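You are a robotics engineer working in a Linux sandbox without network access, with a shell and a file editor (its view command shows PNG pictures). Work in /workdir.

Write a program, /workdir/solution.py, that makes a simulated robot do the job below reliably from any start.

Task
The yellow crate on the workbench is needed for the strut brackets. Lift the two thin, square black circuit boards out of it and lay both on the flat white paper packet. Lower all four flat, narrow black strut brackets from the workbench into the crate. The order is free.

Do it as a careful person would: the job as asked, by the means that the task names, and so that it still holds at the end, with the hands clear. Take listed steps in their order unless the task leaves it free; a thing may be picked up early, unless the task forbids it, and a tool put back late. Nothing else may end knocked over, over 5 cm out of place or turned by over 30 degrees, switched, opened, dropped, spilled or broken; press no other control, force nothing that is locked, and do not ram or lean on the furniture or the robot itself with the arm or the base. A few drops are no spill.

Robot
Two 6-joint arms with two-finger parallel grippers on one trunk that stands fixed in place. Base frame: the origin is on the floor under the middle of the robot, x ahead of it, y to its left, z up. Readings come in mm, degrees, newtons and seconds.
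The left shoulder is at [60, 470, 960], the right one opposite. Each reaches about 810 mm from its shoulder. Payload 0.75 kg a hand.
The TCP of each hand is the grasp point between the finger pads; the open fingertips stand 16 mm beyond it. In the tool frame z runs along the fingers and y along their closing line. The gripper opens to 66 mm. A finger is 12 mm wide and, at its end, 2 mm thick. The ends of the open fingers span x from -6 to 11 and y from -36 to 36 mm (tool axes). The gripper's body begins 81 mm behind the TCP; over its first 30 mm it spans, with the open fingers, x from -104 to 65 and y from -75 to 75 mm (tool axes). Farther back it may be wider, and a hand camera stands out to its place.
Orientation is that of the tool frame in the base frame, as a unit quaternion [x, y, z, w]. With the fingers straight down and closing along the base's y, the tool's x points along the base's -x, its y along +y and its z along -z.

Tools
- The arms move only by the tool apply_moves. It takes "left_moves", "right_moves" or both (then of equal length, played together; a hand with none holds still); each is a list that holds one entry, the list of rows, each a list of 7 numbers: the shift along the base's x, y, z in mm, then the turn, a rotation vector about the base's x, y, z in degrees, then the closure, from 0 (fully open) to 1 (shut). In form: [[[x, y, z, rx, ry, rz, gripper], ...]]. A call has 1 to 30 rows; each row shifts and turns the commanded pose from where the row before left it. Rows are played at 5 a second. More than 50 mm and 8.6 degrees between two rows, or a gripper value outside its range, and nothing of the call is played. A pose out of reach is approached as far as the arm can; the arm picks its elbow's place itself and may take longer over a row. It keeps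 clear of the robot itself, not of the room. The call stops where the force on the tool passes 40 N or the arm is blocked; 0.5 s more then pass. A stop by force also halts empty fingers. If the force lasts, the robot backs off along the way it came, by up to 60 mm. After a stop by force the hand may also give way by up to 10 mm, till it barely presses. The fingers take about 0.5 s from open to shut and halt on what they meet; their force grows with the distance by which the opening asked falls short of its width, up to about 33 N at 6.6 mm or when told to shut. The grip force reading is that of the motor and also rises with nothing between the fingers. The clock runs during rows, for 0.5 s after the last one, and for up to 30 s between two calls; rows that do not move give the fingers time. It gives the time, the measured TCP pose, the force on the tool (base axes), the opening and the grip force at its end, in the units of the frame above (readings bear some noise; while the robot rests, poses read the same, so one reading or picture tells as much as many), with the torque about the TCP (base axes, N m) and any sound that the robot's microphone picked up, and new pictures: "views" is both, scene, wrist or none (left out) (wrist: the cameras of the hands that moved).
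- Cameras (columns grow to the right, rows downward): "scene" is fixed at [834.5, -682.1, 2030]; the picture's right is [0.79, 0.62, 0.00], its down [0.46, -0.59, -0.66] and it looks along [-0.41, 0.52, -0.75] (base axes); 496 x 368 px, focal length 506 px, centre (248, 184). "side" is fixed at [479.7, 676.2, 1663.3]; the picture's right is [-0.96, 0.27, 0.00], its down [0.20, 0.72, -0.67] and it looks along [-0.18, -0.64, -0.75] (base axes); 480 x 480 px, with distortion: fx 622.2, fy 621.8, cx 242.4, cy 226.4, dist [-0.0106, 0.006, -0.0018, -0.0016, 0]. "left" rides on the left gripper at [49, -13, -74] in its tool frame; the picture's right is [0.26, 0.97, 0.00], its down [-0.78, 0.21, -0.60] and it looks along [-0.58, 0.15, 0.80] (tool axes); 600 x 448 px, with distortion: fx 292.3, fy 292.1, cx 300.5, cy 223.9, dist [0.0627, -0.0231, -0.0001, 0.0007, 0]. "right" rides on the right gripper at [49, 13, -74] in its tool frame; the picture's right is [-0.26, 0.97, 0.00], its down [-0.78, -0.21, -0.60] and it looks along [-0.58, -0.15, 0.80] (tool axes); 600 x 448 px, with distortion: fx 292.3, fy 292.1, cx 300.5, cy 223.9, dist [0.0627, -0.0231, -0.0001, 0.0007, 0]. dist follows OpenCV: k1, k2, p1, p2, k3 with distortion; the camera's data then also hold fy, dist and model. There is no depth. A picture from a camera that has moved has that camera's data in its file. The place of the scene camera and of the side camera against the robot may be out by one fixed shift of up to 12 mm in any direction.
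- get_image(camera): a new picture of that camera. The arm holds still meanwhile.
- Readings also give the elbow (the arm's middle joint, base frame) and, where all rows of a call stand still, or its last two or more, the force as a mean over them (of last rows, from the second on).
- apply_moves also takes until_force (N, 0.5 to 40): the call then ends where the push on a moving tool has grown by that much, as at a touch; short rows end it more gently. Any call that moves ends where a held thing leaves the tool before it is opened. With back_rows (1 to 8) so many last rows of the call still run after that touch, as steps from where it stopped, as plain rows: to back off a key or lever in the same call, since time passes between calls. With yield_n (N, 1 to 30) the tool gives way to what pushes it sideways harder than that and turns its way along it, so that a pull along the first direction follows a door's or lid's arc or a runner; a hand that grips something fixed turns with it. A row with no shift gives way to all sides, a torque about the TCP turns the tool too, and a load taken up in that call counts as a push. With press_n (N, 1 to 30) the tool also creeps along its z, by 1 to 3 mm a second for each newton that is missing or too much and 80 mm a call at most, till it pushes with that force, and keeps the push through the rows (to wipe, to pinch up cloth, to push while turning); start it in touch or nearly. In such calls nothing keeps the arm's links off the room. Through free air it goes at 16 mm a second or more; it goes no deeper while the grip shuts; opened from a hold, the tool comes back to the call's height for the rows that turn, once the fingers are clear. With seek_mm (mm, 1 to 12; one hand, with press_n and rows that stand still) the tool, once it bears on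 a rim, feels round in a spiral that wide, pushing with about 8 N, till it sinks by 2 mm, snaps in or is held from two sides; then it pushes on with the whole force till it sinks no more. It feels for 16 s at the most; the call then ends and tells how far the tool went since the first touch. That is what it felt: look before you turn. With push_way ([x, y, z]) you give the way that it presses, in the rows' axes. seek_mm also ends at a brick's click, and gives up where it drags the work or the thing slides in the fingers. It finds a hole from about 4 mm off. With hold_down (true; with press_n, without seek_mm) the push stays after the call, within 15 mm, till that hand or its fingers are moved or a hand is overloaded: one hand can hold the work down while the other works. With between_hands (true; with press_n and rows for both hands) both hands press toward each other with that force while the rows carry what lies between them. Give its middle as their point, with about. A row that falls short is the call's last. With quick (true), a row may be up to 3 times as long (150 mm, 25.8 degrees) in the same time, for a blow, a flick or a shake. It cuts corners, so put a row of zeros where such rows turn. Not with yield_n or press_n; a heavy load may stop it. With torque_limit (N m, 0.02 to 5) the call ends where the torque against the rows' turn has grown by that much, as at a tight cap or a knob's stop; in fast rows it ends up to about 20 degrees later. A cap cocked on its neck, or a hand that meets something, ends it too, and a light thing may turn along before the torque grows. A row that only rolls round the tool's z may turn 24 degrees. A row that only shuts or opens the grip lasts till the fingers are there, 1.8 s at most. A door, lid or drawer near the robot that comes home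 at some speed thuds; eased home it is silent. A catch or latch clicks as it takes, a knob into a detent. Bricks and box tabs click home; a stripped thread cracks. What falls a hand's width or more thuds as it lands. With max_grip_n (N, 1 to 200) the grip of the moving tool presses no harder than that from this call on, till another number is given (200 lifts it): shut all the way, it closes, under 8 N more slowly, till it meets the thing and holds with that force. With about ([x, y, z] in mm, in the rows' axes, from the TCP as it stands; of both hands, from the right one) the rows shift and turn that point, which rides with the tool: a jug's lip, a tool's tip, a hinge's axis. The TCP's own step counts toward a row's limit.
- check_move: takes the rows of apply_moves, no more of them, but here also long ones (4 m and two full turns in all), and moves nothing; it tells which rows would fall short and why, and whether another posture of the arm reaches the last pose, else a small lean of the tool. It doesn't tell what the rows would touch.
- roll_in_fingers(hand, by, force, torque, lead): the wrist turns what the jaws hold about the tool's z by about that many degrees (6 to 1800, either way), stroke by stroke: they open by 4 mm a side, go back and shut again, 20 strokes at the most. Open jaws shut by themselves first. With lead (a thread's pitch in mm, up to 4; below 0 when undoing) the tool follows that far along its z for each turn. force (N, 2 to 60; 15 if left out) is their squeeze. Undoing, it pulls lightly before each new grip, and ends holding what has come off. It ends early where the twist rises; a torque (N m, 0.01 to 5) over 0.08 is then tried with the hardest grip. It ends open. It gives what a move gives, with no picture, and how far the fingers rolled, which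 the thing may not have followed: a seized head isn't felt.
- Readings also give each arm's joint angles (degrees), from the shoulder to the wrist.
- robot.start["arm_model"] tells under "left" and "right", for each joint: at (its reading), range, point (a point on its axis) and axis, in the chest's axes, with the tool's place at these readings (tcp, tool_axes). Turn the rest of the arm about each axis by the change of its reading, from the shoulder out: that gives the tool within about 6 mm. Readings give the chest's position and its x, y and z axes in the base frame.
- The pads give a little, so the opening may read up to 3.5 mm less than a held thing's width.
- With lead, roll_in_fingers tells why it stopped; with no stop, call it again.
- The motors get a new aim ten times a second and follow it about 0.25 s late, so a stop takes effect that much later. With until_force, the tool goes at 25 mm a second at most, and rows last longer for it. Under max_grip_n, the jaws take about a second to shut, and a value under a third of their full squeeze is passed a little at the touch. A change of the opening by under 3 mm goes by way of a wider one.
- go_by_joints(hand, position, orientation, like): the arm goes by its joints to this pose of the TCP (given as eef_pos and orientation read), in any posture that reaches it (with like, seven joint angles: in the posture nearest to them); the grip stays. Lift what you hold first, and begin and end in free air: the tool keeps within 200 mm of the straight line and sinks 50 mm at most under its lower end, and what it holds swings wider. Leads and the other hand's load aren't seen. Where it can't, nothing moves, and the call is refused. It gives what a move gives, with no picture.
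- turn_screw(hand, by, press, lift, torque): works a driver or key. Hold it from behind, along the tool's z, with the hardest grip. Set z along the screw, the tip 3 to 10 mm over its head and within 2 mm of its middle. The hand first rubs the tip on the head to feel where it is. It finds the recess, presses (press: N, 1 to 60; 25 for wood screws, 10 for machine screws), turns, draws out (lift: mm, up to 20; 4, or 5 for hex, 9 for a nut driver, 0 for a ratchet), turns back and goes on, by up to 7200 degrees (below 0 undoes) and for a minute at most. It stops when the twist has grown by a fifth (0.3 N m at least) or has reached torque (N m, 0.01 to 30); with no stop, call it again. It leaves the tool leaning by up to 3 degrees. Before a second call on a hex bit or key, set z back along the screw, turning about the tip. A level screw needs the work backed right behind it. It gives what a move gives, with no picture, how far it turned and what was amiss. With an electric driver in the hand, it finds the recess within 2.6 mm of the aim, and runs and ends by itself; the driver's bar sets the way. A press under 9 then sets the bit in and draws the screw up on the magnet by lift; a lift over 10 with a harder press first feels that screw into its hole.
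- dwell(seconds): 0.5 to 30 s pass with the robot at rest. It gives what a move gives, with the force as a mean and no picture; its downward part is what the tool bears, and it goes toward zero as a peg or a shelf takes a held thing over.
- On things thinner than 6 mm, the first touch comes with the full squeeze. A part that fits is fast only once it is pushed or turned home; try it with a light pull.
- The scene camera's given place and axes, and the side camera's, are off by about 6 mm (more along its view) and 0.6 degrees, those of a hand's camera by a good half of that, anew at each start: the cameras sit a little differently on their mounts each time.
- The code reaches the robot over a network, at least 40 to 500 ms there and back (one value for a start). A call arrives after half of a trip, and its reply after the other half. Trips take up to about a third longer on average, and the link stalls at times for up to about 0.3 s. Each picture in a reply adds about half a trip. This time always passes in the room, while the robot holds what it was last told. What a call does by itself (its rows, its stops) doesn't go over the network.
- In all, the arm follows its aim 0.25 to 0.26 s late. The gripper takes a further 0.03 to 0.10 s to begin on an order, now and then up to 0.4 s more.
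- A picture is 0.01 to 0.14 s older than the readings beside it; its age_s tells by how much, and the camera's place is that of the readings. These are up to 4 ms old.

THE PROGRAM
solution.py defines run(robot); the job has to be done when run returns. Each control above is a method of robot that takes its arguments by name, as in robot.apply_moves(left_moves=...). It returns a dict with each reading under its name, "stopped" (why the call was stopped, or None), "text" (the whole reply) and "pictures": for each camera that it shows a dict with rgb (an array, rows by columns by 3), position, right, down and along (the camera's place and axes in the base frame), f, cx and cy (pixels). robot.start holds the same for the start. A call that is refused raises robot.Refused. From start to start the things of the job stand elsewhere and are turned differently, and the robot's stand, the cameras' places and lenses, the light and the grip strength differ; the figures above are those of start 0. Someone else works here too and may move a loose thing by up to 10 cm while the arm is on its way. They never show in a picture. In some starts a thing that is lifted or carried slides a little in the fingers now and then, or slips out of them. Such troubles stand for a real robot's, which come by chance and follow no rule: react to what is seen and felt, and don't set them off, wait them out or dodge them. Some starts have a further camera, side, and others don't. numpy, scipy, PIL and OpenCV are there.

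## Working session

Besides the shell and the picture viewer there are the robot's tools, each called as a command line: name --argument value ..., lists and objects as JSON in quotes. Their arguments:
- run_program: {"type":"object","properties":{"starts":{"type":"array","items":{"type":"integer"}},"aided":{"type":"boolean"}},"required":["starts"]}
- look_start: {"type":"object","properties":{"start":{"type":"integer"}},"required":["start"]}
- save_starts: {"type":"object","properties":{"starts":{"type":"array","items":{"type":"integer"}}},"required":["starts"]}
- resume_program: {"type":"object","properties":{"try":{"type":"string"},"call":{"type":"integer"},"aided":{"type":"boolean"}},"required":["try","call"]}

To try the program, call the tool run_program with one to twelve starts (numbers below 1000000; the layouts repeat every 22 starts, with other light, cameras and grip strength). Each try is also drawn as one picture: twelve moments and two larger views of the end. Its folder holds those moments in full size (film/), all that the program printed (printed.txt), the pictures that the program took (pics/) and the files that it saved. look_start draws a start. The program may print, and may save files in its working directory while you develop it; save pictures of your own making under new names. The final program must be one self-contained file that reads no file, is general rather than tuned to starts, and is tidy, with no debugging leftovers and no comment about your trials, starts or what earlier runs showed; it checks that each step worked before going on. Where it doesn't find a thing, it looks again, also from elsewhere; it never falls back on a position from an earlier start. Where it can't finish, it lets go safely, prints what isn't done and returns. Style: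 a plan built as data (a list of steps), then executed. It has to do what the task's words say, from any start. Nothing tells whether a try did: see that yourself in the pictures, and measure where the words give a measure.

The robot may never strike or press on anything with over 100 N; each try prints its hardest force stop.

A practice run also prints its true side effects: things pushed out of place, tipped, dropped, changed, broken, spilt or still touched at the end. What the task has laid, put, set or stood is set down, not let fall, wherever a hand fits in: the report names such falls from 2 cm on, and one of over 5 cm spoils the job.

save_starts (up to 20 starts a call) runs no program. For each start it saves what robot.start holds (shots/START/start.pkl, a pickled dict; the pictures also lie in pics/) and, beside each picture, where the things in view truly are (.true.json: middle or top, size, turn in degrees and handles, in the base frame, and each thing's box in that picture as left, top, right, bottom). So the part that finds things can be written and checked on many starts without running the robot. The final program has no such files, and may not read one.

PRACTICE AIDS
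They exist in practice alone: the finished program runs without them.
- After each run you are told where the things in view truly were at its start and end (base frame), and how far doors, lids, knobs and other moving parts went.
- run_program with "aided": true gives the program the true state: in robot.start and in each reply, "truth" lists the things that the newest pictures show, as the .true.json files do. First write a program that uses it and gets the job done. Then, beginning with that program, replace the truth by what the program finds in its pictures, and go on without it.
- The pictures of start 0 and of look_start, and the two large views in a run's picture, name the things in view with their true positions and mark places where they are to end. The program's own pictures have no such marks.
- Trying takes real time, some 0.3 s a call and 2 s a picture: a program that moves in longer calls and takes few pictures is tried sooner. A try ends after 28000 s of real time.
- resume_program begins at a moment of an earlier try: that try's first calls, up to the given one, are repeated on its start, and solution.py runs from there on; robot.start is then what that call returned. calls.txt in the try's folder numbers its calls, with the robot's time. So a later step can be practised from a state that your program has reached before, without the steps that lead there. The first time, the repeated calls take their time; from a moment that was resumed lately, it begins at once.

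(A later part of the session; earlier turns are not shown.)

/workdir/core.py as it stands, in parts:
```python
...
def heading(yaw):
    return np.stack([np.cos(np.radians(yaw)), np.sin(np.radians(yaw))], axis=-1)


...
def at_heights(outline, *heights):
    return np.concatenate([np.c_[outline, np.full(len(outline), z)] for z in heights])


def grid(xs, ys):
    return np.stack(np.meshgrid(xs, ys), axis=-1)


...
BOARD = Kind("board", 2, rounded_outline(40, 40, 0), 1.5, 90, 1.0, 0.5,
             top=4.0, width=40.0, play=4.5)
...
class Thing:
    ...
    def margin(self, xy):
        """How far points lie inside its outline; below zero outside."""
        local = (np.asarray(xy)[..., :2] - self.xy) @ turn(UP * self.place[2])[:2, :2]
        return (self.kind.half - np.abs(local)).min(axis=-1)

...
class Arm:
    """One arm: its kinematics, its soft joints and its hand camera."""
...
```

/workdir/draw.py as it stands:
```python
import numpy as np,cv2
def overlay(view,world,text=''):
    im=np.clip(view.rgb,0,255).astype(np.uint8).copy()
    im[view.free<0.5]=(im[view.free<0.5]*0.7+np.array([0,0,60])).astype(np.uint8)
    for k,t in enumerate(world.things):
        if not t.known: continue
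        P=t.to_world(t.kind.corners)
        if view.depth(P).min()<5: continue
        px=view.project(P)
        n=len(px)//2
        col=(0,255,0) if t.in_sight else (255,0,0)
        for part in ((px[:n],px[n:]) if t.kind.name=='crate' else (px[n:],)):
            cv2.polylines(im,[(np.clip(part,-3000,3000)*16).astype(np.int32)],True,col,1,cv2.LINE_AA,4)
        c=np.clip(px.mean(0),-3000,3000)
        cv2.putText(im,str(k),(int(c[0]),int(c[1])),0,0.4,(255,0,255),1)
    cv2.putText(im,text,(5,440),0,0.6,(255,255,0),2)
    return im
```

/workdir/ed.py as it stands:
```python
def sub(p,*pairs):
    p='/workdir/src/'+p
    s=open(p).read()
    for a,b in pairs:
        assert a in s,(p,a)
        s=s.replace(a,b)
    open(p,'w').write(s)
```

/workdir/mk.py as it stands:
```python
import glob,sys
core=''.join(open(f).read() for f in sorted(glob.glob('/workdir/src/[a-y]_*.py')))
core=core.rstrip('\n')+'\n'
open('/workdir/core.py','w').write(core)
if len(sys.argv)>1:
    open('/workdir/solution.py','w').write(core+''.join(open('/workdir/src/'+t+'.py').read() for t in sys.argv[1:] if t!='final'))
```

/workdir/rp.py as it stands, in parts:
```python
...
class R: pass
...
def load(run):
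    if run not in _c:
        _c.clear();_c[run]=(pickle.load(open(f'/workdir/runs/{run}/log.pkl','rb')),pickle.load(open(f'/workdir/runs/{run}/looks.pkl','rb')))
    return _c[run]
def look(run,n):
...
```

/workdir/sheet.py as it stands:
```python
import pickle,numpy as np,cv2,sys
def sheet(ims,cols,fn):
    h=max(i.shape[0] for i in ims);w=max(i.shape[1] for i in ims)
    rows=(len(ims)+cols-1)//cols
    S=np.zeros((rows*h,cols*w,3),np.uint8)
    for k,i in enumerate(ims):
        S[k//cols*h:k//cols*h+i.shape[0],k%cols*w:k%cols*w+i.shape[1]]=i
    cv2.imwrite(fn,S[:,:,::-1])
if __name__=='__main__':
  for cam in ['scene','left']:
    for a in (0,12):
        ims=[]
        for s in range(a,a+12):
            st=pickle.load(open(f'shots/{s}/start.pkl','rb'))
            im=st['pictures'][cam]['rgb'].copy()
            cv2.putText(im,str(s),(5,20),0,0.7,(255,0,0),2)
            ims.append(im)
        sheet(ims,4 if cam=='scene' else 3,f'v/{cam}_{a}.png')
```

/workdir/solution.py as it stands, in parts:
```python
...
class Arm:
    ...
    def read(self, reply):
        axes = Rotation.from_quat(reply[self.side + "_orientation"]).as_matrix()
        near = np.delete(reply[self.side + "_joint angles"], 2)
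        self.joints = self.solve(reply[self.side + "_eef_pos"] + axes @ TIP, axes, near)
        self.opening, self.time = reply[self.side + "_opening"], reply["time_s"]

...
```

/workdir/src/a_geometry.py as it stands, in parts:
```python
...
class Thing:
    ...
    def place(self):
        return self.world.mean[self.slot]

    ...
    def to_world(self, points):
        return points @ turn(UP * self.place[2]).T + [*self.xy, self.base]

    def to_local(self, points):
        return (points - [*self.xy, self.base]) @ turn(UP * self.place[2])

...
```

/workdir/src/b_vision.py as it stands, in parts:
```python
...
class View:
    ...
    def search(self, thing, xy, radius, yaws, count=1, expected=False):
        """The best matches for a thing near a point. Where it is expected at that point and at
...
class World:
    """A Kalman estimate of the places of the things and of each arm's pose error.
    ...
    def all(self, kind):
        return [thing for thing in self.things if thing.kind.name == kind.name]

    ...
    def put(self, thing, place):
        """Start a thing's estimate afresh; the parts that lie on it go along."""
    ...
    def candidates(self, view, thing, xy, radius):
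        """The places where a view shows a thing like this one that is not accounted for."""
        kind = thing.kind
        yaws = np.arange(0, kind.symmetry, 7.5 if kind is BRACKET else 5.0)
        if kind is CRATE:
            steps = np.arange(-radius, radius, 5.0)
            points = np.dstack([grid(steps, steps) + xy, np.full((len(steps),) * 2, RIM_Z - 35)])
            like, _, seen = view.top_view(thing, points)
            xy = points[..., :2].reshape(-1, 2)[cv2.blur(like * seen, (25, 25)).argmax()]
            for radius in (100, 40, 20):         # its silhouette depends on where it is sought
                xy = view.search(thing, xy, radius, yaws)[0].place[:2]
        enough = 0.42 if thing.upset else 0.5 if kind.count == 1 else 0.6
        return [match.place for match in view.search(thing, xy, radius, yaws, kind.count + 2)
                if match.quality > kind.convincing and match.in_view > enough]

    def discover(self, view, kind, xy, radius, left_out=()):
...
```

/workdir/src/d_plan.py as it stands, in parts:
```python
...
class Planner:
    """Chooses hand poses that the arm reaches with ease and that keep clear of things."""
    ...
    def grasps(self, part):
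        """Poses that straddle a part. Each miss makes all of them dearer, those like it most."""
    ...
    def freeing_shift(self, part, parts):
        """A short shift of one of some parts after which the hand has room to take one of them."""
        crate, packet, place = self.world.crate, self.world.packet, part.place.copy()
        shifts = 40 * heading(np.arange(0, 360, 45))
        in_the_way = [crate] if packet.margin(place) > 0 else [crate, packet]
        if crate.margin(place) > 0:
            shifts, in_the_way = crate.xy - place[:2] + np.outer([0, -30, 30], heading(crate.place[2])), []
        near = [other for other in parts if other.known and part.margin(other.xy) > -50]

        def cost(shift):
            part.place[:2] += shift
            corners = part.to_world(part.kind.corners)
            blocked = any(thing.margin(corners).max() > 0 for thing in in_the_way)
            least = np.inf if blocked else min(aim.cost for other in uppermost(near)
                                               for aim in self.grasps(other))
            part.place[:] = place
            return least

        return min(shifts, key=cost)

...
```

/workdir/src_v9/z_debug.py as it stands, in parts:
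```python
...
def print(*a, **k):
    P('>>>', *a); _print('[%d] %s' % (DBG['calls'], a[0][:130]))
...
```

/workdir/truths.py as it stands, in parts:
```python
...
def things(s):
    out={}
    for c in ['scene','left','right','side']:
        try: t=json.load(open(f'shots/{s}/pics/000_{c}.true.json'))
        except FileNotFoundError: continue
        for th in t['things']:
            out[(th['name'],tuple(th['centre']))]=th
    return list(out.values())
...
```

```bash
cd /workdir && python3 mk.py && cat rp.py && cat t46.py
```

```text
"""replay of one look of a run: returns view, world, arm as they were before observe"""
import pickle, numpy as np, cv2
import os,importlib;globals().update({k:v for k,v in vars(importlib.import_module(os.environ.get("CORE","core"))).items() if k[0]!="_"})
np.set_printoptions(precision=2,suppress=True,linewidth=200)
class R: pass
_c={}
def load(run):
    if run not in _c:
        _c.clear();_c[run]=(pickle.load(open(f'/workdir/runs/{run}/log.pkl','rb')),pickle.load(open(f'/workdir/runs/{run}/looks.pkl','rb')))
    return _c[run]
def look(run,n):
    L,K=load(run);k=K[n-1];r=R();r.start=L[0][2];w=World();a=Arm(r,k['side'],w)
    w.mean=k['mean'].copy();w.spread=k['spread'].copy()
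    for t,kn in zip(w.things,k['known']): t.known=kn
    a.joints=k['joints'];a.opening=k['opening'];a.eye=k['eye'];a.eye_axes=k.get('eye_axes',a.eye_axes);a.eye_checked=True
    if k['load']: a.load=Load(w.things[k['load'][0]],*k['load'][1:3])
    f=[q for q in K if q['side']==k['side']][0]
    v=View(L[k['call']][2]['pictures'][k['side']],View(L[f['call']][2]['pictures'][k['side']]).tint)
    v.eye,v.axes=a.eye,a.eye_axes
    a.blank_out_hand(v)
    a.place_camera(v)
    return v,w,a
from rp import *
from draw import overlay
import sheet
run='043_start322'
for n in (19,20,21,23,24,26,27,28,29):
    v,w,a=look(run,n);t=w.things[3];t.fallen=True
    ms=v.search(t,np.array([440,-140.]),80,np.arange(0,90,5.),2)
    print(n,[(m.place.round(),round(float(m.quality),2),round(float(m.in_view),2)) for m in ms])
for n in (61,62,68,73):
    v,w,a=look(run,n);t=w.things[3];t.fallen=True
    print(n,t.place,w.match_near(v,t),v.search(t,t.xy,3,t.place[2]+np.arange(-4,5)*4.,expected=True)[0])
v,w,a=look(run,62);t=w.things[3]
st=np.arange(-60,61.);pts=np.dstack([grid(st,st),np.zeros((121,121))])+np.r_[t.xy,905.5]
L=v.top_view(t,pts)
ims=[overlay(v,w,'62')]+[cv2.resize(np.dstack([L[0]*255,L[1]*255,(1-L[2])*255]).astype(np.uint8),(448,448),interpolation=0)]
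sheet.sheet(ims,2,'v/s.png')
```

```bash
cd /workdir && cat > t48.py <<'E'
"""an upset board lying over the other: quality and share in view; and false matches where none is"""
from rp import *
import glob
def best(run,n,i):
    v,w,a=look(run,n);t=w.things[i];t.known=False;t.upset=1.
    ms=v.search(t,w.crate.xy,140,np.arange(0,90,5.),4)
    return [(np.round(w.crate.to_local(np.r_[m.place[:2],0])[:2]).astype(int).tolist(),int(m.place[2]),round(float(m.quality),2),round(float(m.in_view),2)) for m in ms if m.quality>0.3]
for run,n,i in [('045_start220',9,2),('045_start220',13,2),('045_start205',9,2),('045_start205',13,2),('045_start210',9,3),('045_start200',9,3)]:
    print(run,n,best(run,n,i))
print('no board there:')
for d in sorted(glob.glob('runs/04[123]_*')):
    run=d[5:];L,K=load(run)
    n=next(n for n,k in enumerate(K) if k['load']);i=K[n]['load'][0]
    m=next(m for m in range(n,len(K)) if not K[m]['load'])+2
    b=best(run,m,i)
    b=[q for q in b if q[2]>0.45 and q[3]>0.05 and abs(q[0][0])<75 and abs(q[0][1])<60]
    if b: print(run,m,b)
E
time python3 t48.py
```

```text
045_start220 9 [([20, 4], 0, 0.82, 0.25)]
045_start220 13 [([21, 8], 0, 0.89, 0.27)]
045_start205 9 [([-32, -6], 45, 0.95, 0.27)]
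045_start205 13 [([-32, -6], 45, 0.95, 0.28)]
045_start210 9 [([3, -12], 0, 0.89, 0.68), ([1, -37], 0, 0.47, 0.48)]
045_start200 9 [([1, 6], 65, 0.77, 0.7)]
no board there:
041_start201 11 [([-27, 1], 0, 0.49, 0.06)]
041_start203 11 [([-26, 3], 0, 0.78, 0.11)]
041_start204 11 [([-27, 3], 0, 0.83, 0.13)]
041_start207 11 [([-27, 1], 0, 0.46, 0.06)]
041_start211 11 [([24, 0], 0, 0.72, 0.08)]
042_start212 11 [([-26, 2], 0, 0.87, 0.08)]
042_start217 11 [([25, 3], 5, 0.57, 0.1)]
042_start218 11 [([-26, 0], 0, 0.71, 0.06)]
042_start220 11 [([25, 1], 45, 0.66, 0.06)]
042_start221 11 [([-27, -1], 0, 0.59, 0.07)]
043_start311 11 [([-27, -1], 0, 0.55, 0.06)]
043_start313 11 [([-26, 2], 0, 0.88, 0.08)]
043_start327 11 [([25, 2], 5, 0.52, 0.07)]
real	0m14.643s
user	0m11.729s
sys	0m1.983s
```

```bash
cd /workdir && python3 - <<'E'
from ed import sub
sub('b_vision.py',
('''        enough = 0.42 if thing.upset else 0.5 if kind.count == 1 else 0.6
        return [match.place for match in view.search(thing, xy, radius, yaws, kind.count + 2)
                if match.quality > kind.convincing and match.in_view > enough]
''','''
        def enough_in_view(place):
            if not thing.upset:
                return 0.5 if kind.count == 1 else 0.6
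            return 0.2 if kind is BOARD and self.crate.margin(place) > 0 else 0.42    # it may lie on the other

        return [match.place for match in view.search(thing, xy, radius, yaws, kind.count + 2)
                if match.quality > kind.convincing and match.in_view > enough_in_view(match.place)]
'''))
E
python3 mk.py z_debug z_drop3; awk 'length>110' core.py
```

```text
            return 0.2 if kind is BOARD and self.crate.margin(place) > 0 else 0.42    # it may lie on the other
```

run_program --starts '[205,200,206,210,220,204,207,209]'

```text
start 205: the program ran to its end; ended at 424 s after 268 calls; force stops 0; side effects: none; picture: runs/046_start205/film.png
truly, at the start (base frame, mm): square sensor board middle [364.0, -20.0, 907.0], turned -90.0 degrees; white packet middle [580.0, -156.0, 902.0], turned 108.0 degrees; square sensor board middle [415.0, -20.0, 908.0], turned -90.0 degrees; strut bracket middle [427.0, -153.0, 904.0], turned 141.0 degrees; yellow crate middle [389.0, -20.0, 936.0], turned -90.0 degrees; strut bracket middle [472.0, -140.0, 904.0], turned -126.0 degrees; strut bracket middle [470.0, -184.0, 904.0], turned -127.0 degrees; strut bracket middle [419.0, -207.0, 904.0], turned -124.0 degrees; nut bag middle [548.0, 34.0, 909.0], turned -63.0 degrees
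truly, at the end (base frame, mm): square sensor board middle [550.0, -168.0, 907.0], turned -72.0 degrees; white packet middle [581.0, -159.0, 902.0], turned 108.0 degrees; square sensor board middle [597.0, -151.0, 907.0], turned -63.0 degrees; strut bracket middle [360.0, -3.0, 908.0], turned -179.0 degrees; yellow crate middle [392.0, -17.0, 935.0], turned -89.0 degrees; strut bracket middle [362.0, -33.0, 908.0], turned -179.0 degrees; strut bracket middle [425.0, -32.0, 908.0], turned -176.0 degrees; strut bracket middle [424.0, 0.0, 908.0], turned -179.0 degrees; cap screw middle [438.0, -732.0, 902.0], turned 111.0 degrees; hex driver middle [372.0, -757.0, 909.0], turned 73.0 degrees; hex driver middle [489.0, -766.0, 908.0], turned 4.0 degrees; cap screw middle [447.0, -798.0, 919.0], turned -85.0 degrees; cap screw middle [461.0, -806.0, 919.0], turned 7.0 degrees; cap screw middle [445.0, -813.0, 915.0], turned 55.0 degrees; cap screw middle [454.0, -813.0, 918.0], turned 80.0 degrees
[27] dropping board at [362. -32. 998.  25.]
[29] lay board 1 on the packet: test drop
[51] dragged to [[408.0, -20.0, 26.0], [358.0, -24.0, 2.0]]
[51] lay board 1 on the packet: the hand has no room at the board
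[97] dragged to [[387.0, -22.0, 26.0]]
[97] lay board 2 on the packet: the hand has no room at the board
[115] dropping board at [402. -29. 991.  60.]
[117] lay board 2 on the packet: test drop
[268] The job is done.

start 200: the program ran to its end; ended at 403 s after 227 calls; force stops 0; side effects: none; picture: runs/046_start200/film.png
truly, at the start (base frame, mm): square sensor board middle [364.0, -20.0, 907.0], turned -90.0 degrees; white packet middle [566.0, -156.0, 902.0], turned -179.0 degrees; square sensor board middle [415.0, -20.0, 908.0], turned -90.0 degrees; strut bracket middle [427.0, -153.0, 904.0], turned 141.0 degrees; yellow crate middle [389.0, -20.0, 936.0], turned -90.0 degrees; strut bracket middle [472.0, -140.0, 904.0], turned -126.0 degrees; strut bracket middle [470.0, -183.0, 904.0], turned -127.0 degrees; strut bracket middle [419.0, -206.0, 904.0], turned -124.0 degrees
truly, at the end (base frame, mm): square sensor board middle [553.0, -131.0, 907.0], turned -165.0 degrees; white packet middle [566.0, -156.0, 902.0], turned -179.0 degrees; square sensor board middle [572.0, -193.0, 907.0], turned -84.0 degrees; strut bracket middle [360.0, 1.0, 908.0], turned -179.0 degrees; yellow crate middle [390.0, -18.0, 935.0], turned -89.0 degrees; strut bracket middle [358.0, -34.0, 908.0], turned -180.0 degrees; strut bracket middle [423.0, -31.0, 908.0], turned -174.0 degrees; strut bracket middle [421.0, -1.0, 908.0], turned -177.0 degrees; hex driver middle [372.0, -757.0, 909.0], turned 73.0 degrees; hex driver middle [489.0, -765.0, 908.0], turned 4.0 degrees; cap screw middle [447.0, -798.0, 919.0], turned -84.0 degrees; cap screw middle [445.0, -813.0, 915.0], turned 55.0 degrees
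[25] dropping board at [396. -17. 987.  59.]
[27] lay board 1 on the packet: test drop
[72] dropping board at [409. -15. 995.  37.]
[74] lay board 2 on the packet: test drop
[227] The job is done.

start 206: the program ran to its end; ended at 820 s after 500 calls; force stops 0; side effects: foot bracket is still touched; table part was dropped, not set down; square sensor board was let fall 9 cm into its place; picture: runs/046_start206/film.png
truly, at the start (base frame, mm): square sensor board middle [414.0, 30.0, 907.0], turned -90.0 degrees; white packet middle [635.0, -160.0, 902.0], turned -172.0 degrees; square sensor board middle [465.0, 30.0, 908.0], turned -90.0 degrees; strut bracket middle [477.0, -103.0, 904.0], turned 141.0 degrees; yellow crate middle [439.0, 30.0, 936.0], turned -90.0 degrees; strut bracket middle [522.0, -90.0, 904.0], turned -126.0 degrees; strut bracket middle [520.0, -134.0, 904.0], turned -127.0 degrees; strut bracket middle [469.0, -157.0, 904.0], turned -124.0 degrees; nut bag middle [598.0, 84.0, 909.0], turned -63.0 degrees
truly, at the end (base frame, mm): square sensor board middle [435.0, -10.0, 906.0], turned -56.0 degrees; white packet middle [636.0, -161.0, 902.0], turned -172.0 degrees; square sensor board middle [624.0, -193.0, 907.0], turned -74.0 degrees; strut bracket middle [477.0, -103.0, 904.0], turned 141.0 degrees; yellow crate middle [433.0, -11.0, 935.0], turned -91.0 degrees; strut bracket middle [472.0, -10.0, 912.0], turned -97.0 degrees; strut bracket middle [401.0, -12.0, 917.0], turned -87.0 degrees; strut bracket middle [397.0, -5.0, 908.0], turned -90.0 degrees; nut bag middle [598.0, 84.0, 909.0], turned -63.0 degrees; parachute pod middle [853.0, -18.0, 955.0], turned -62.0 degrees; round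 pod lid middle [853.0, -18.0, 1014.0], turned -62.0 degrees; small white box middle [405.0, -217.0, 585.0], turned -90.0 degrees; small white box middle [343.0, -205.0, 585.0], turned -89.0 degrees
e crate
[345] lower bracket 4 into the crate: the hand has no room at the crate
[348] lower bracket 4 into the crate: the hand has no room at the crate
[351] lower bracket 4 into the crate: the hand has no room at the crate
[354] lower bracket 4 into the crate: the hand has no room at the crate
[357] lower bracket 4 into the crate: the hand has no room at the crate
[360] lower bracket 4 into the crate: the hand has no room at the crate
[363] lower bracket 4 into the crate: the hand has no room at the crate
[366] lower bracket 4 into the crate: the hand has no room at the crate
[402] dragged to [[443.0, -8.0, 34.0]]
[402] lay board 2 on the packet: the hand has no room at the board
[421] dragged to [[442.0, -10.0, 34.0]]
[421] lay board 2 on the packet: the hand has no room at the board
[441] dragged to [[442.0, -9.0, 34.0]]
[441] lay board 2 on the packet: the hand has no room at the board
[460] dragged to [[443.0, -7.0, 34.0]]
[460] lay board 2 on the packet: the hand has no room at the board
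[479] dragged to [[441.0, -9.0, 34.0]]
[479] lay board 2 on the packet: the hand has no room at the board
Traceback (most recent call last):
  File "solution.py", line 1703, in run
    try: _run(Proxy(robot))
         ~~~~^^^^^^^^^^^^^^
  File "solution.py", line 1626, in run
    action()
    ~~~~~~^^
  File "solution.py", line 1584, in <lambda>
    steps = [Step(words.format(number), lambda: job.transfer(kind),
                                                ~~~~~~~~~~~~^^^^^^
  File "solution.py", line 1497, in transfer
    self.set_down(self.approach([self.targets[part.kind.name]], self.planner.set_downs))
    ~~~~~~~~~~~~~^^^^^^^^^^^^^^^^^^^^^^^^^^^^^^^^^^^^^^^^^^^^^^^^^^^^^^^^^^^^^^^^^^^^^^^
  File "solution.py", line 1644, in g
    r = f(self, *a, **k)
  File "solution.py", line 1468, in set_down
    arm.touch_down(aim.pose)
    ~~~~~~~~~~~~~~^^^^^^^^^^
  File "solution.py", line 1644, in g
    r = f(self, *a, **k)
  File "solution.py", line 931, in touch_down
    self.send(np.linspace(start, aim, 2 if nudge else 6)[1:])
    ~~~~~~~~~^^^^^^^^^^^^^^^^^^^^^^^^^^^^^^^^^^^^^^^^^^^^^^^^
  File "solution.py", line 869, in send
    reply = self.robot.apply_moves(**{self.side + "_moves": [rows[first:first + 30]]},
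  File "solution.py", line 1693, in f
    if DBG['calls'] > DBG.get('cap', 400): raise KeyError('call cap')
                                           ^^^^^^^^^^^^^^^^^^^^^^^^^^
KeyError: 'call cap'

start 210: the program ran to its end; ended at 610 s after 375 calls; force stops 0; side effects: none; picture: runs/046_start210/film.png
truly, at the start (base frame, mm): square sensor board middle [414.0, -20.0, 907.0], turned -90.0 degrees; white packet middle [627.0, -188.0, 902.0], turned -148.0 degrees; square sensor board middle [465.0, -20.0, 908.0], turned -90.0 degrees; strut bracket middle [477.0, -153.0, 904.0], turned 141.0 degrees; yellow crate middle [439.0, -20.0, 936.0], turned -90.0 degrees; strut bracket middle [522.0, -140.0, 904.0], turned -126.0 degrees; strut bracket middle [520.0, -184.0, 904.0], turned -127.0 degrees; strut bracket middle [469.0, -207.0, 904.0], turned -124.0 degrees; nut bag middle [598.0, 34.0, 909.0], turned -63.0 degrees
truly, at the end (base frame, mm): square sensor board middle [600.0, -171.0, 907.0], turned -62.0 degrees; white packet middle [627.0, -188.0, 902.0], turned -148.0 degrees; square sensor board middle [626.0, -219.0, 907.0], turned -150.0 degrees; strut bracket middle [469.0, -38.0, 908.0], turned 178.0 degrees; yellow crate middle [437.0, -21.0, 935.0], turned -91.0 degrees; strut bracket middle [412.0, -36.0, 908.0], turned 177.0 degrees; strut bracket middle [471.0, -6.0, 908.0], turned -172.0 degrees; strut bracket middle [409.0, -4.0, 908.0], turned -178.0 degrees; hex driver middle [422.0, -757.0, 909.0], turned 73.0 degrees; hex driver middle [539.0, -766.0, 908.0], turned 4.0 degrees
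[29] dropping board at [451. -26. 985.  43.]
[31] lay board 1 on the packet: test drop
[55] dragged to [[455.0, -13.0, 2.0], [411.0, -18.0, 58.0]]
[55] lay board 1 on the packet: the hand has no room at the board
[76] dragged to [[474.0, -8.0, 3.0], [430.0, -16.0, 57.0]]
[76] lay board 1 on the packet: the hand has no room at the board
[117] lay board 2 on the packet: a finger came down on something beside the board
[139] dragged to [[438.0, -14.0, 0.0]]
[139] lay board 2 on the packet: the hand has no room at the board
[154] dropping board at [432. -26. 999.  50.]
[156] lay board 2 on the packet: test drop
[180] dragged to [[436.0, -13.0, -48.0]]
[180] lay board 2 on the packet: the hand has no room at the board
[200] dragged to [[436.0, -12.0, -48.0]]
[200] lay board 2 on the packet: the hand has no room at the board
[222] dragged to [[438.0, -10.0, -48.0]]
[222] lay board 2 on the packet: the hand has no room at the board
[375] The job is done.

start 220: the program ran to its end; ended at 568 s after 308 calls; force stops 0; side effects: none; picture: runs/046_start220/film.png
truly, at the start (base frame, mm): square sensor board middle [272.0, 173.0, 907.0], turned -45.0 degrees; white packet middle [522.0, 255.0, 902.0], turned -113.0 degrees; square sensor board middle [307.0, 208.0, 908.0], turned -45.0 degrees; strut bracket middle [410.0, 123.0, 904.0], turned -174.0 degrees; yellow crate middle [289.0, 190.0, 936.0], turned -45.0 degrees; strut bracket middle [432.0, 164.0, 904.0], turned -81.0 degrees; strut bracket middle [462.0, 132.0, 904.0], turned -82.0 degrees; strut bracket middle [442.0, 79.0, 904.0], turned -79.0 degrees; nut bag middle [364.0, 341.0, 909.0], turned -18.0 degrees; lock nut middle [399.0, 329.0, 902.0], turned -25.0 degrees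; lock nut middle [400.0, 317.0, 902.0], turned -45.0 degrees; round pod lid middle [616.0, 449.0, 1014.0], turned -17.0 degrees; parachute pod middle [616.0, 449.0, 955.0], turned -17.0 degrees
truly, at the end (base frame, mm): square sensor board middle [492.0, 269.0, 907.0], turned -23.0 degrees; white packet middle [522.0, 254.0, 902.0], turned -113.0 degrees; square sensor board middle [543.0, 249.0, 907.0], turned -23.0 degrees; strut bracket middle [302.0, 223.0, 908.0], turned -134.0 degrees; yellow crate middle [287.0, 190.0, 935.0], turned -45.0 degrees; strut bracket middle [275.0, 152.0, 908.0], turned -133.0 degrees; strut bracket middle [323.0, 202.0, 908.0], turned 46.0 degrees; strut bracket middle [256.0, 175.0, 908.0], turned -135.0 degrees; nut bag middle [364.0, 342.0, 909.0], turned -18.0 degrees; lock nut middle [399.0, 329.0, 902.0], turned -25.0 degrees; lock nut middle [400.0, 317.0, 902.0], turned -45.0 degrees; round pod lid middle [616.0, 449.0, 1014.0], turned -17.0 degrees; parachute pod middle [616.0, 449.0, 955.0], turned -17.0 degrees
[25] dropping board at [305. 201. 996. -97.]
[27] lay board 1 on the packet: test drop
[49] dragged to [[271.0, 164.0, -5.0], [293.0, 195.0, -43.0]]
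[49] lay board 1 on the packet: the hand has no room at the board
[68] dragged to [[309.0, 220.0, -48.0], [290.0, 185.0, -5.0]]
[68] lay board 1 on the packet: the hand has no room at the board
[87] dragged to [[314.0, 211.0, -47.0], [293.0, 181.0, -6.0]]
[87] lay board 1 on the packet: the hand has no room at the board
[102] lay board 1 on the packet: stopped in row 4 (left hand): the held thing left the tool; the commanded pose is now the measured one
[121] dropping board at [286. 169. 994.  23.]
[123] lay board 1 on the packet: test drop
[145] dragged to [[291.0, 186.0, -68.0], [288.0, 168.0, -22.0]]
[145] lay board 1 on the packet: the hand has no room at the board
[308] The job is done.

start 204: the program ran to its end; ended at 411 s after 240 calls; force stops 0; side effects: none; picture: runs/046_start204/film.png
truly, at the start (base frame, mm): square sensor board middle [364.0, -20.0, 907.0], turned -90.0 degrees; white packet middle [587.0, -134.0, 902.0], turned -73.0 degrees; square sensor board middle [415.0, -20.0, 908.0], turned -90.0 degrees; strut bracket middle [427.0, -153.0, 904.0], turned 141.0 degrees; yellow crate middle [389.0, -20.0, 936.0], turned -90.0 degrees; strut bracket middle [472.0, -140.0, 904.0], turned -126.0 degrees; strut bracket middle [470.0, -184.0, 904.0], turned -127.0 degrees; strut bracket middle [419.0, -207.0, 904.0], turned -124.0 degrees; nut bag middle [548.0, 34.0, 909.0], turned -63.0 degrees
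truly, at the end (base frame, mm): square sensor board middle [555.0, -143.0, 907.0], turned -163.0 degrees; white packet middle [588.0, -133.0, 902.0], turned -73.0 degrees; square sensor board middle [604.0, -142.0, 907.0], turned -156.0 degrees; strut bracket middle [362.0, -1.0, 908.0], turned -176.0 degrees; yellow crate middle [391.0, -19.0, 935.0], turned -87.0 degrees; strut bracket middle [424.0, -32.0, 908.0], turned -178.0 degrees; strut bracket middle [422.0, 0.0, 908.0], turned -171.0 degrees; strut bracket middle [362.0, -38.0, 908.0], turned -178.0 degrees; cap screw middle [438.0, -732.0, 902.0], turned 111.0 degrees; hex driver middle [372.0, -757.0, 909.0], turned 73.0 degrees; hex driver middle [489.0, -766.0, 908.0], turned 4.0 degrees; cap screw middle [447.0, -798.0, 919.0], turned -85.0 degrees; cap screw middle [461.0, -806.0, 919.0], turned 7.0 degrees
[26] dropping board at [423. -33. 997.  24.]
[28] lay board 1 on the packet: test drop
[78] dropping board at [ 423.  -33. 1002.   22.]
[80] lay board 2 on the packet: test drop
[240] The job is done.

start 207: the program ran to its end; ended at 373 s after 240 calls; force stops 0; side effects: none; picture: runs/046_start207/film.png
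truly, at the start (base frame, mm): square sensor board middle [364.0, -20.0, 907.0], turned -90.0 degrees; white packet middle [575.0, -228.0, 902.0], turned -155.0 degrees; square sensor board middle [415.0, -20.0, 908.0], turned -90.0 degrees; strut bracket middle [427.0, -153.0, 904.0], turned 141.0 degrees; yellow crate middle [389.0, -20.0, 936.0], turned -90.0 degrees; strut bracket middle [472.0, -140.0, 904.0], turned -126.0 degrees; strut bracket middle [470.0, -183.0, 904.0], turned -127.0 degrees; strut bracket middle [419.0, -206.0, 904.0], turned -124.0 degrees; nut bag middle [548.0, 34.0, 909.0], turned -63.0 degrees
truly, at the end (base frame, mm): square sensor board middle [577.0, -264.0, 907.0], turned -61.0 degrees; white packet middle [576.0, -230.0, 902.0], turned -155.0 degrees; square sensor board middle [553.0, -206.0, 907.0], turned -66.0 degrees; strut bracket middle [357.0, -32.0, 908.0], turned -179.0 degrees; yellow crate middle [388.0, -15.0, 935.0], turned -89.0 degrees; strut bracket middle [360.0, 3.0, 908.0], turned -177.0 degrees; strut bracket middle [419.0, -32.0, 908.0], turned -178.0 degrees; strut bracket middle [420.0, 1.0, 908.0], turned -180.0 degrees; cap screw middle [438.0, -732.0, 902.0], turned 111.0 degrees; hex driver middle [372.0, -757.0, 909.0], turned 73.0 degrees; hex driver middle [489.0, -765.0, 908.0], turned 4.0 degrees; cap screw middle [447.0, -798.0, 919.0], turned -84.0 degrees; cap screw middle [450.0, -805.0, 918.0], turned 120.0 degrees; cap screw middle [445.0, -813.0, 915.0], turned 55.0 degrees; cap screw middle [454.0, -813.0, 918.0], turned 80.0 degrees
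[29] dropping board at [ 370.  -16. 1001.   54.]
[31] lay board 1 on the packet: test drop
[80] dropping board at [379. -26. 994.  47.]
[82] lay board 2 on the packet: test drop
[240] The job is done.

start 209: the program ran to its end; ended at 371 s after 221 calls; force stops 0; side effects: none; picture: runs/046_start209/film.png
truly, at the start (base frame, mm): square sensor board middle [364.0, -20.0, 907.0], turned -90.0 degrees; white packet middle [570.0, -138.0, 902.0], turned 167.0 degrees; square sensor board middle [415.0, -20.0, 908.0], turned -90.0 degrees; strut bracket middle [427.0, -153.0, 904.0], turned 141.0 degrees; yellow crate middle [389.0, -20.0, 936.0], turned -90.0 degrees; strut bracket middle [472.0, -140.0, 904.0], turned -126.0 degrees; strut bracket middle [470.0, -183.0, 904.0], turned -127.0 degrees; strut bracket middle [419.0, -206.0, 904.0], turned -124.0 degrees; nut bag middle [548.0, 34.0, 909.0], turned -63.0 degrees
truly, at the end (base frame, mm): square sensor board middle [567.0, -115.0, 907.0], turned -37.0 degrees; white packet middle [570.0, -138.0, 902.0], turned 167.0 degrees; square sensor board middle [568.0, -170.0, 907.0], turned -88.0 degrees; strut bracket middle [358.0, -37.0, 908.0], turned -179.0 degrees; yellow crate middle [389.0, -17.0, 935.0], turned -89.0 degrees; strut bracket middle [360.0, 3.0, 908.0], turned -177.0 degrees; strut bracket middle [421.0, -34.0, 908.0], turned -177.0 degrees; strut bracket middle [422.0, -1.0, 908.0], turned -176.0 degrees; cap screw middle [438.0, -732.0, 902.0], turned 111.0 degrees; hex driver middle [372.0, -757.0, 909.0], turned 73.0 degrees; hex driver middle [489.0, -765.0, 908.0], turned 4.0 degrees; cap screw middle [447.0, -798.0, 919.0], turned -84.0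 degrees; cap screw middle [450.0, -805.0, 918.0], turned 120.0 degrees; cap screw middle [445.0, -813.0, 915.0], turned 55.0 degrees; cap screw middle [454.0, -813.0, 918.0], turned 80.0 degrees
[25] dropping board at [393. -18. 984.  48.]
[27] lay board 1 on the packet: test drop
[74] dropping board at [385. -18. 994.  58.]
[76] lay board 2 on the packet: test drop
[221] The job is done.
```

```bash
cd /workdir && cat > t49.py <<'E'
from rp import *
import time
for run in ('041_start206','042_start228','041_start210'):
    L,K=load(run)
    n=next(n for n,k in enumerate(K) if k['load'])
    k=K[n-4];st=dict(L[0][2])
    r=R();r.start=st;w=World();a=Arm(r,k['side'],w);w.mean=k['mean'].copy();a.joints=k['joints']
    for t,kn in zip(w.things,k['known']): t.known=kn
    P=Planner(a)
    b,o=w.all(BOARD);o.known=False;b.upset=1
    print(run,w.crate.place,np.linalg.norm(w.crate.xy-a.shoulder[:2]))
    for yaw in (32,36,40):
        out=[]
        for y in (-12,-6,0,6):
            row=[]
            for x in (-30,-15,0,15):
                w.put(b,np.r_[w.crate.to_world(np.array([x,y,0.]))[:2],w.crate.place[2]+yaw])
                row.append(int(min(q.cost for q in P.grasps(b))))
            out.append(row)
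        print(yaw,out)
E
time python3 t49.py
```

```text
041_start206 [443.56 -12.48  -0.01] 597.0424098739435
32 [[55, 23, 24, 44], [48, 15, 16, 36], [41, 10, 11, 32], [30, 8, 12, 33]]
36 [[53, 25, 32, 66], [49, 18, 27, 52], [35, 14, 19, 42], [27, 11, 21, 61]]
40 [[56, 30, 44, 82], [43, 24, 32, 60], [36, 16, 27, 37], [28, 12, 26, 27]]
042_start228 [441.08 -13.45   0.33] 594.6130510372906
32 [[53, 21, 19, 40], [48, 14, 14, 32], [40, 14, 10, 27], [29, 8, 10, 31]]
36 [[52, 23, 28, 60], [44, 18, 20, 46], [34, 13, 17, 38], [27, 10, 16, 44]]
40 [[55, 29, 37, 72], [43, 23, 29, 59], [35, 15, 22, 37], [27, 11, 26, 26]]
041_start210 [438.47 -16.75   1.58] 590.6559406181841
32 [[53, 20, 17, 34], [47, 13, 10, 29], [39, 9, 7, 25], [26, 7, 7, 29]]
36 [[51, 21, 23, 45], [43, 17, 15, 40], [34, 11, 10, 36], [26, 9, 13, 39]]
40 [[54, 26, 27, 65], [42, 18, 24, 55], [34, 13, 18, 37], [26, 9, 20, 25]]
real	0m39.155s
user	0m38.662s
sys	0m0.348s
```

```bash
cd /workdir && python3 - <<'E'
from ed import sub
sub('d_plan.py',
('''            shifts, in_the_way = crate.xy - place[:2] + np.outer([0, -30, 30], heading(crate.place[2])), []
''','''            spots = at_heights(grid([0, -15, 15, -30, 30], [0, -6, 6]).reshape(-1, 2), 0)
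            shifts, in_the_way = crate.to_world(spots)[:, :2] - place[:2], []
'''))
sub('b_vision.py',
('''        def enough_in_view(place):
            if not thing.upset:
                return 0.5 if kind.count == 1 else 0.6
            return 0.2 if kind is BOARD and self.crate.margin(place) > 0 else 0.42    # it may lie on the other
''','''        def enough_in_view(place):
            if thing.upset:      # in the crate, one board may have fallen onto the other
                return 0.2 if kind is BOARD and self.crate.margin(place) > 0 else 0.42
            return 0.5 if kind.count == 1 else 0.6
'''))
E
python3 mk.py z_debug z_drop3; awk 'length>110' core.py; source seg.sh; seg 046_start220 27 150 | grep -v ' move \|settled\|opening' | grep -v 'look [0-9]* \[.* 9[0-9][0-9] ' | cut -c1-120; seg 046_start210 31 140 | grep -v ' move \|settled\|opening' | grep -v 'look [0-9]* \[.* 9[0-9][0-9] ' | cut -c1-120
```

```text
[27 57s] >>> lay board 1 on the packet: test drop
[32 66s]   discovered board 2 [306.4 199.4 -10. ]
[32 66s] look 9 [ 279  201 1035  -51   -4    1] skssssss cr0.86/0.75 bo0.51/1.00 br0.70/0.96 br0.70/0.86 br0.81/0.50 br0
[34 68s] look 10 [ 278  201 1035  -51   -3    0] skssssss cr0.89/0.74 bo0.84/0.22 bo0.74/0.24 br0.66/0.92 br0.74/0.80 br
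[42 83s]  aim board 2 [307.  199.7 909.4 -28.2   7.9   1.1] cost 0.1
[44 88s]   touch 5.2 off [ 0.9 -0.1  5.2 -0.2  0.8 -0.2] lead [ 1.9 -0.3  0.2] F [-6.6, 7.2, 17.6]
[49 98s]   discovered board 2 [271.9 162.1  -5. ]
[49 98s] look 14 [ 266  178 1034  -55   -4    0] skssssks cr0.88/0.80 bo0.66/1.00 br0.77/0.46 br0.69/0.92 br0.74/1.00
[49 98s] >>> dragged to [[271.0, 164.0, -5.0], [293.0, 195.0, -43.0]]
[49 98s] >>> lay board 1 on the packet: the hand has no room at the board
[51 100s] look 15 [ 278  201 1034  -51   -4    0] skssssss cr0.89/0.75 bo0.75/0.79 bo0.86/0.83 br0.70/0.97 br0.73/0.85 b
[53 102s] look 16 [ 279  201 1035  -51   -4    0] skssssss cr0.90/0.74 bo0.71/0.78 bo0.86/0.83 br0.67/0.91 br0.75/0.80 b
[61 117s]  aim board 2 [273.  163.7 909.3 -34.2   7.3  -0.9] cost 0.2
[63 122s]   touch 3.1 off [ 2.3 -0.8  3.1  0.2  1.  -0.4] lead [ 1.7 -0.3  0.6] F [-3.4, 6.3, 16.4]
[68 131s]   discovered board 2 [309.6 219.1 -45. ]
[68 131s] look 20 [ 281  203 1034  -51   -4    0] skssssss cr0.89/0.75 bo0.66/1.00 br0.69/0.92 br0.73/0.87 br0.85/0.49 b
[68 131s] >>> dragged to [[309.0, 220.0, -48.0], [290.0, 185.0, -5.0]]
[68 131s] >>> lay board 1 on the packet: the hand has no room at the board
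[70 133s] look 21 [ 280  200 1034  -51   -4    0] skssssss cr0.90/0.74 bo0.87/0.84 bo0.86/0.81 br0.70/0.92 br0.73/0.85 b
[72 135s] look 22 [ 279  201 1035  -51   -4    0] skssssss cr0.89/0.75 bo0.86/0.85 bo0.86/0.81 br0.68/0.93 br0.73/0.85 b
[80 150s]  aim board 2 [310.5 218.7 909.3 -43.7   7.7   0.9] cost 0.0
[82 154s]   touch 1.0 off [ 0.  -0.3  1.  -0.   0.4  0.3] lead [ 1.6 -0.5  0. ] F [-5.9, 7.2, 13.9]
[87 162s]   discovered board 2 [314.8 209.9 -45. ]
[87 162s] look 26 [ 302  223 1036  -46   -4    0] skssssss cr0.89/0.66 bo0.62/0.98 br0.67/0.96 br0.71/0.89 br0.83/0.65 b
[87 162s] >>> dragged to [[314.0, 211.0, -47.0], [293.0, 181.0, -6.0]]
[87 162s] >>> lay board 1 on the packet: the hand has no room at the board
[89 164s] look 27 [ 280  201 1034  -50   -4    0] skssssss cr0.89/0.74 bo0.88/0.82 bo0.85/0.78 br0.71/0.94 br0.76/0.86 b
[98 180s]  aim board 2 [316.3 213.7 905.3  46.2   6.3  -0.2] cost 6.7
[100 184s]   touch 0.1 off [ 0.4  1.3  0.1  0.3  0.6 -0. ] lead [ 1.4 -0.4 -0. ] F [-1.4, 1.9, 15.7]
[101 187s]   grip 39.5 9.2 [315.  215.  905.3  46.    7.1   0. ]
[102 187s]   STOP stopped in row 4 (left hand): the held thing left the tool; the commanded pose is now the measured one
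[102 189s] >>> lay board 1 on the packet: stopped in row 4 (left hand): the held thing left the tool; the commanded pose
[108 201s]   discovered board 2 [313.3 210.7 -45. ]
[108 201s] look 31 [ 281  202 1036  -51   -4   -1] skssssss cr0.91/0.75 bo0.56/1.00 br0.68/0.93 br0.73/0.89 br0.83/0.53 
[116 216s]  aim board 2 [317.  213.3 905.5  45.7   8.3   0.2] cost 8.0
[118 220s]   touch 0.4 off [-0.4 -0.2  0.4  0.1  0.3 -0.3] lead [ 1.7 -0.3 -0. ] F [-1.8, 2.9, 12.4]
[119 222s]   grip 39.2 9.5 [316.5 212.9 905.6  45.3   9.   -0. ]
[121 226s] >>> dropping board at [286. 169. 994.  23.]
[123 232s] >>> lay board 1 on the packet: test drop
[128 241s]   discovered board 2 [282.2 165.7 -70. ]
[128 241s] look 35 [ 284  198 1035  -50   -4   -1] skssssss cr0.90/0.73 bo0.58/1.00 br0.69/0.96 br0.76/0.83 br0.83/0.45 
[130 244s] look 36 [ 284  197 1036  -51   -4    0] skskssss cr0.92/0.73 bo0.60/0.21 br0.66/0.89 br0.80/0.77 br0.86/0.44 
[138 258s]  aim board 2 [282.8 166.4 909.3 -59.5   7.7  -0.4] cost 0.0
[140 263s]   touch 3.5 off [-0.1  0.2  3.5 -0.4  0.6 -0.1] lead [ 2.1 -0.1 -0.6] F [-8.9, 10.8, 16.1]
[145 272s]   discovered board 2 [291.3 186.  -70. ]
[145 272s] look 40 [ 286  199 1034  -50   -4    0] skskssss cr0.91/0.71 br0.69/0.92 br0.78/0.79 br0.84/0.47 br0.73/1.00
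[145 272s] >>> dragged to [[291.0, 186.0, -68.0], [288.0, 168.0, -22.0]]
[145 272s] >>> lay board 1 on the packet: the hand has no room at the board
[147 274s] look 41 [ 281  198 1034  -50   -4    0] skssssss cr0.89/0.74 bo0.83/0.47 bo0.69/0.46 br0.67/0.94 br0.78/0.75 
[31 56s] >>> lay board 1 on the packet: test drop
[36 62s]   discovered board 3 [450.2 -29.7  60. ]
[36 62s] look 9 [ 397  -57 1040   51   11    0] skksskss cr0.85/0.71 br0.80/0.72 br0.79/0.91 br0.83/0.93
[38 64s] look 10 [ 399  -54 1034   51   10    0] skssskss cr0.89/0.70 bo0.77/0.46 bo0.96/0.46 br0.85/0.68 br0.81/0.89 br
[48 82s]  aim board 3 [451.4 -23.6 909.4  86.4   8.8  -9.8] cost 1.0
[50 86s]   touch 5.5 off [ 0.2 -1.   5.5  0.2  0.3 -0.5] lead [ 1.7 -0.7 -0.2] F [-10.5, -12.3, 9.7]
[55 95s]   discovered board 3 [409.8 -17.6  60. ]
[55 95s] look 14 [ 372  -52 1039   52    9    0] skssskss cr0.84/0.75 bo0.75/1.00 br0.80/0.62 br0.77/0.92 br0.81/0.93
[55 95s] >>> dragged to [[455.0, -13.0, 2.0], [411.0, -18.0, 58.0]]
[55 95s] >>> lay board 1 on the packet: the hand has no room at the board
[57 97s] look 15 [ 400  -52 1037   50   11    0] skssskss cr0.90/0.70 bo0.81/0.88 bo0.93/0.84 br0.85/0.66 br0.81/0.90 br
[59 99s] look 16 [ 398  -55 1036   50   11    0] skssskss cr0.89/0.70 bo0.82/0.89 bo0.93/0.82 br0.85/0.66 br0.80/0.93 br
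[69 115s]  aim board 3 [411.9 -17.8 909.5  67.6   9.    1.1] cost 0.1
[71 119s]   touch 2.1 off [ 1.7 -1.9  2.1  0.1  0.6 -0.4] lead [ 1.2 -1.4  0.5] F [-7.7, -8.8, 4.7]
[76 127s]   discovered board 3 [429.9 -16.1  55. ]
[76 127s] look 20 [ 398  -55 1043   50   11    0] ssssskss cr0.86/0.72 pa0.95/0.37 bo0.72/1.00 br0.80/0.71 br0.80/0.92 b
[76 127s] >>> dragged to [[474.0, -8.0, 3.0], [430.0, -16.0, 57.0]]
[76 127s] >>> lay board 1 on the packet: the hand has no room at the board
[78 129s] look 21 [ 397  -56 1035   50   10    0] skssskss cr0.90/0.70 bo0.72/0.90 bo0.96/0.85 br0.83/0.71 br0.81/0.90 b
[87 143s]  aim board 3 [430.9 -13.5 905.5  69.    8.5  -0.3] cost 16.7
[89 146s]   touch 1.2 off [ 0.9 -1.   1.2 -0.2  0.2 -0.1] lead [ 0.8 -0.8 -0.2] F [-18.7, -18.7, 1.8]
[90 148s]   grip 39.4 9.2 [432.9 -13.  904.5  68.9   8.8  -0.2]
[97 162s]  aim packet 1 [ 603.1 -163.8  908.7   28.8   18.9   -0.1] cost 2.0
[100 166s]   touch -2.3 off [ 0.9 -1.4 -2.3 -0.1 -0.3 -0.1] lead [ 1.5 -1.5  0.5] F [-21.5, -10.6, 5.0]
[104 170s] PLACED 435,-14,1 628,-182,-57 473,-7,2 601,-165,28 522,-178,-126 469,-201,-122 523,-135,-124 478,-148,141
[107 175s] look 27 [ 400  -53 1037   50   10    0] skssskss cr0.86/0.70 bo0.69/0.99 bo0.63/0.98 br0.83/0.67 br0.79/0.93 
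[115 188s]  aim board 2 [480.7  -9.  907.6   4.1  35.7   0.2] cost 16.7
[117 191s]   touch 10.7 off [ 1.7  0.2 10.7  0.4  1.3 -0. ] lead [ 2.2 -1.4  0.7] F [-9.2, -14.3, 13.8]
[117 191s] >>> lay board 2 on the packet: a finger came down on something beside the board
[121 198s] look 31 [ 398  -52 1038   50   11    0] skssskss cr0.89/0.71 bo0.73/1.00 bo0.64/0.93 br0.82/0.64 br0.79/0.93 
[123 199s] look 32 [ 400  -53 1038   50   11    0] skssskss cr0.92/0.71 bo0.79/0.99 bo0.67/0.97 br0.85/0.70 br0.84/0.90 
[132 216s]  aim board 2 [470.9  -7.2 909.3 115.1   7.5 -16.2] cost 1.9
[134 220s]   touch 1.7 off [ 0.4 -0.4  1.7  0.1  0.2 -0.3] lead [ 0.9 -1.1 -0.1] F [-3.7, -3.9, 7.0]
[139 230s]   discovered board 2 [437.3 -14.2   0. ]
[139 230s] look 36 [ 397  -53 1038   50   11    0] skssskss cr0.86/0.70 bo0.63/0.99 br0.83/0.69 br0.79/0.93 br0.83/0.97
[139 230s] >>> dragged to [[438.0, -14.0, 0.0]]
[139 230s] >>> lay board 2 on the packet: the hand has no room at the board
```

```bash
cd /workdir && python3 mk.py final && cp -r src src_v10 && cp solution.py final_v3.py && wc -l solution.py && awk 'length>110' solution.py; grep -n "open(\|import \|print(" solution.py; python3 - <<'E'
import ast,re
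s=open('/workdir/solution.py').read()
t=ast.parse(s)
names=set()
for n in ast.walk(t):
    if isinstance(n,(ast.FunctionDef,ast.ClassDef)): names.add(n.name)
    if isinstance(n,ast.Name) and isinstance(n.ctx,ast.Store): names.add(n.id)
    if isinstance(n,ast.Attribute) and isinstance(n.ctx,ast.Store): names.add(n.attr)
    if isinstance(n,ast.arg): names.add(n.arg)
print([n for n in names if len(re.findall(r'\b'+n+r'\b',s))<2])
E
```

```text
1632 solution.py
8:from dataclasses import dataclass
9:from typing import Callable, NamedTuple
11:import cv2
12:import numpy as np
13:from scipy.ndimage import map_coordinates
14:from scipy.spatial.transform import Rotation
1630:                print(f"{step.name}: {setback}")
1632:    print("Not done: " + "; ".join(undone) if undone else "The job is done.")
[]
```

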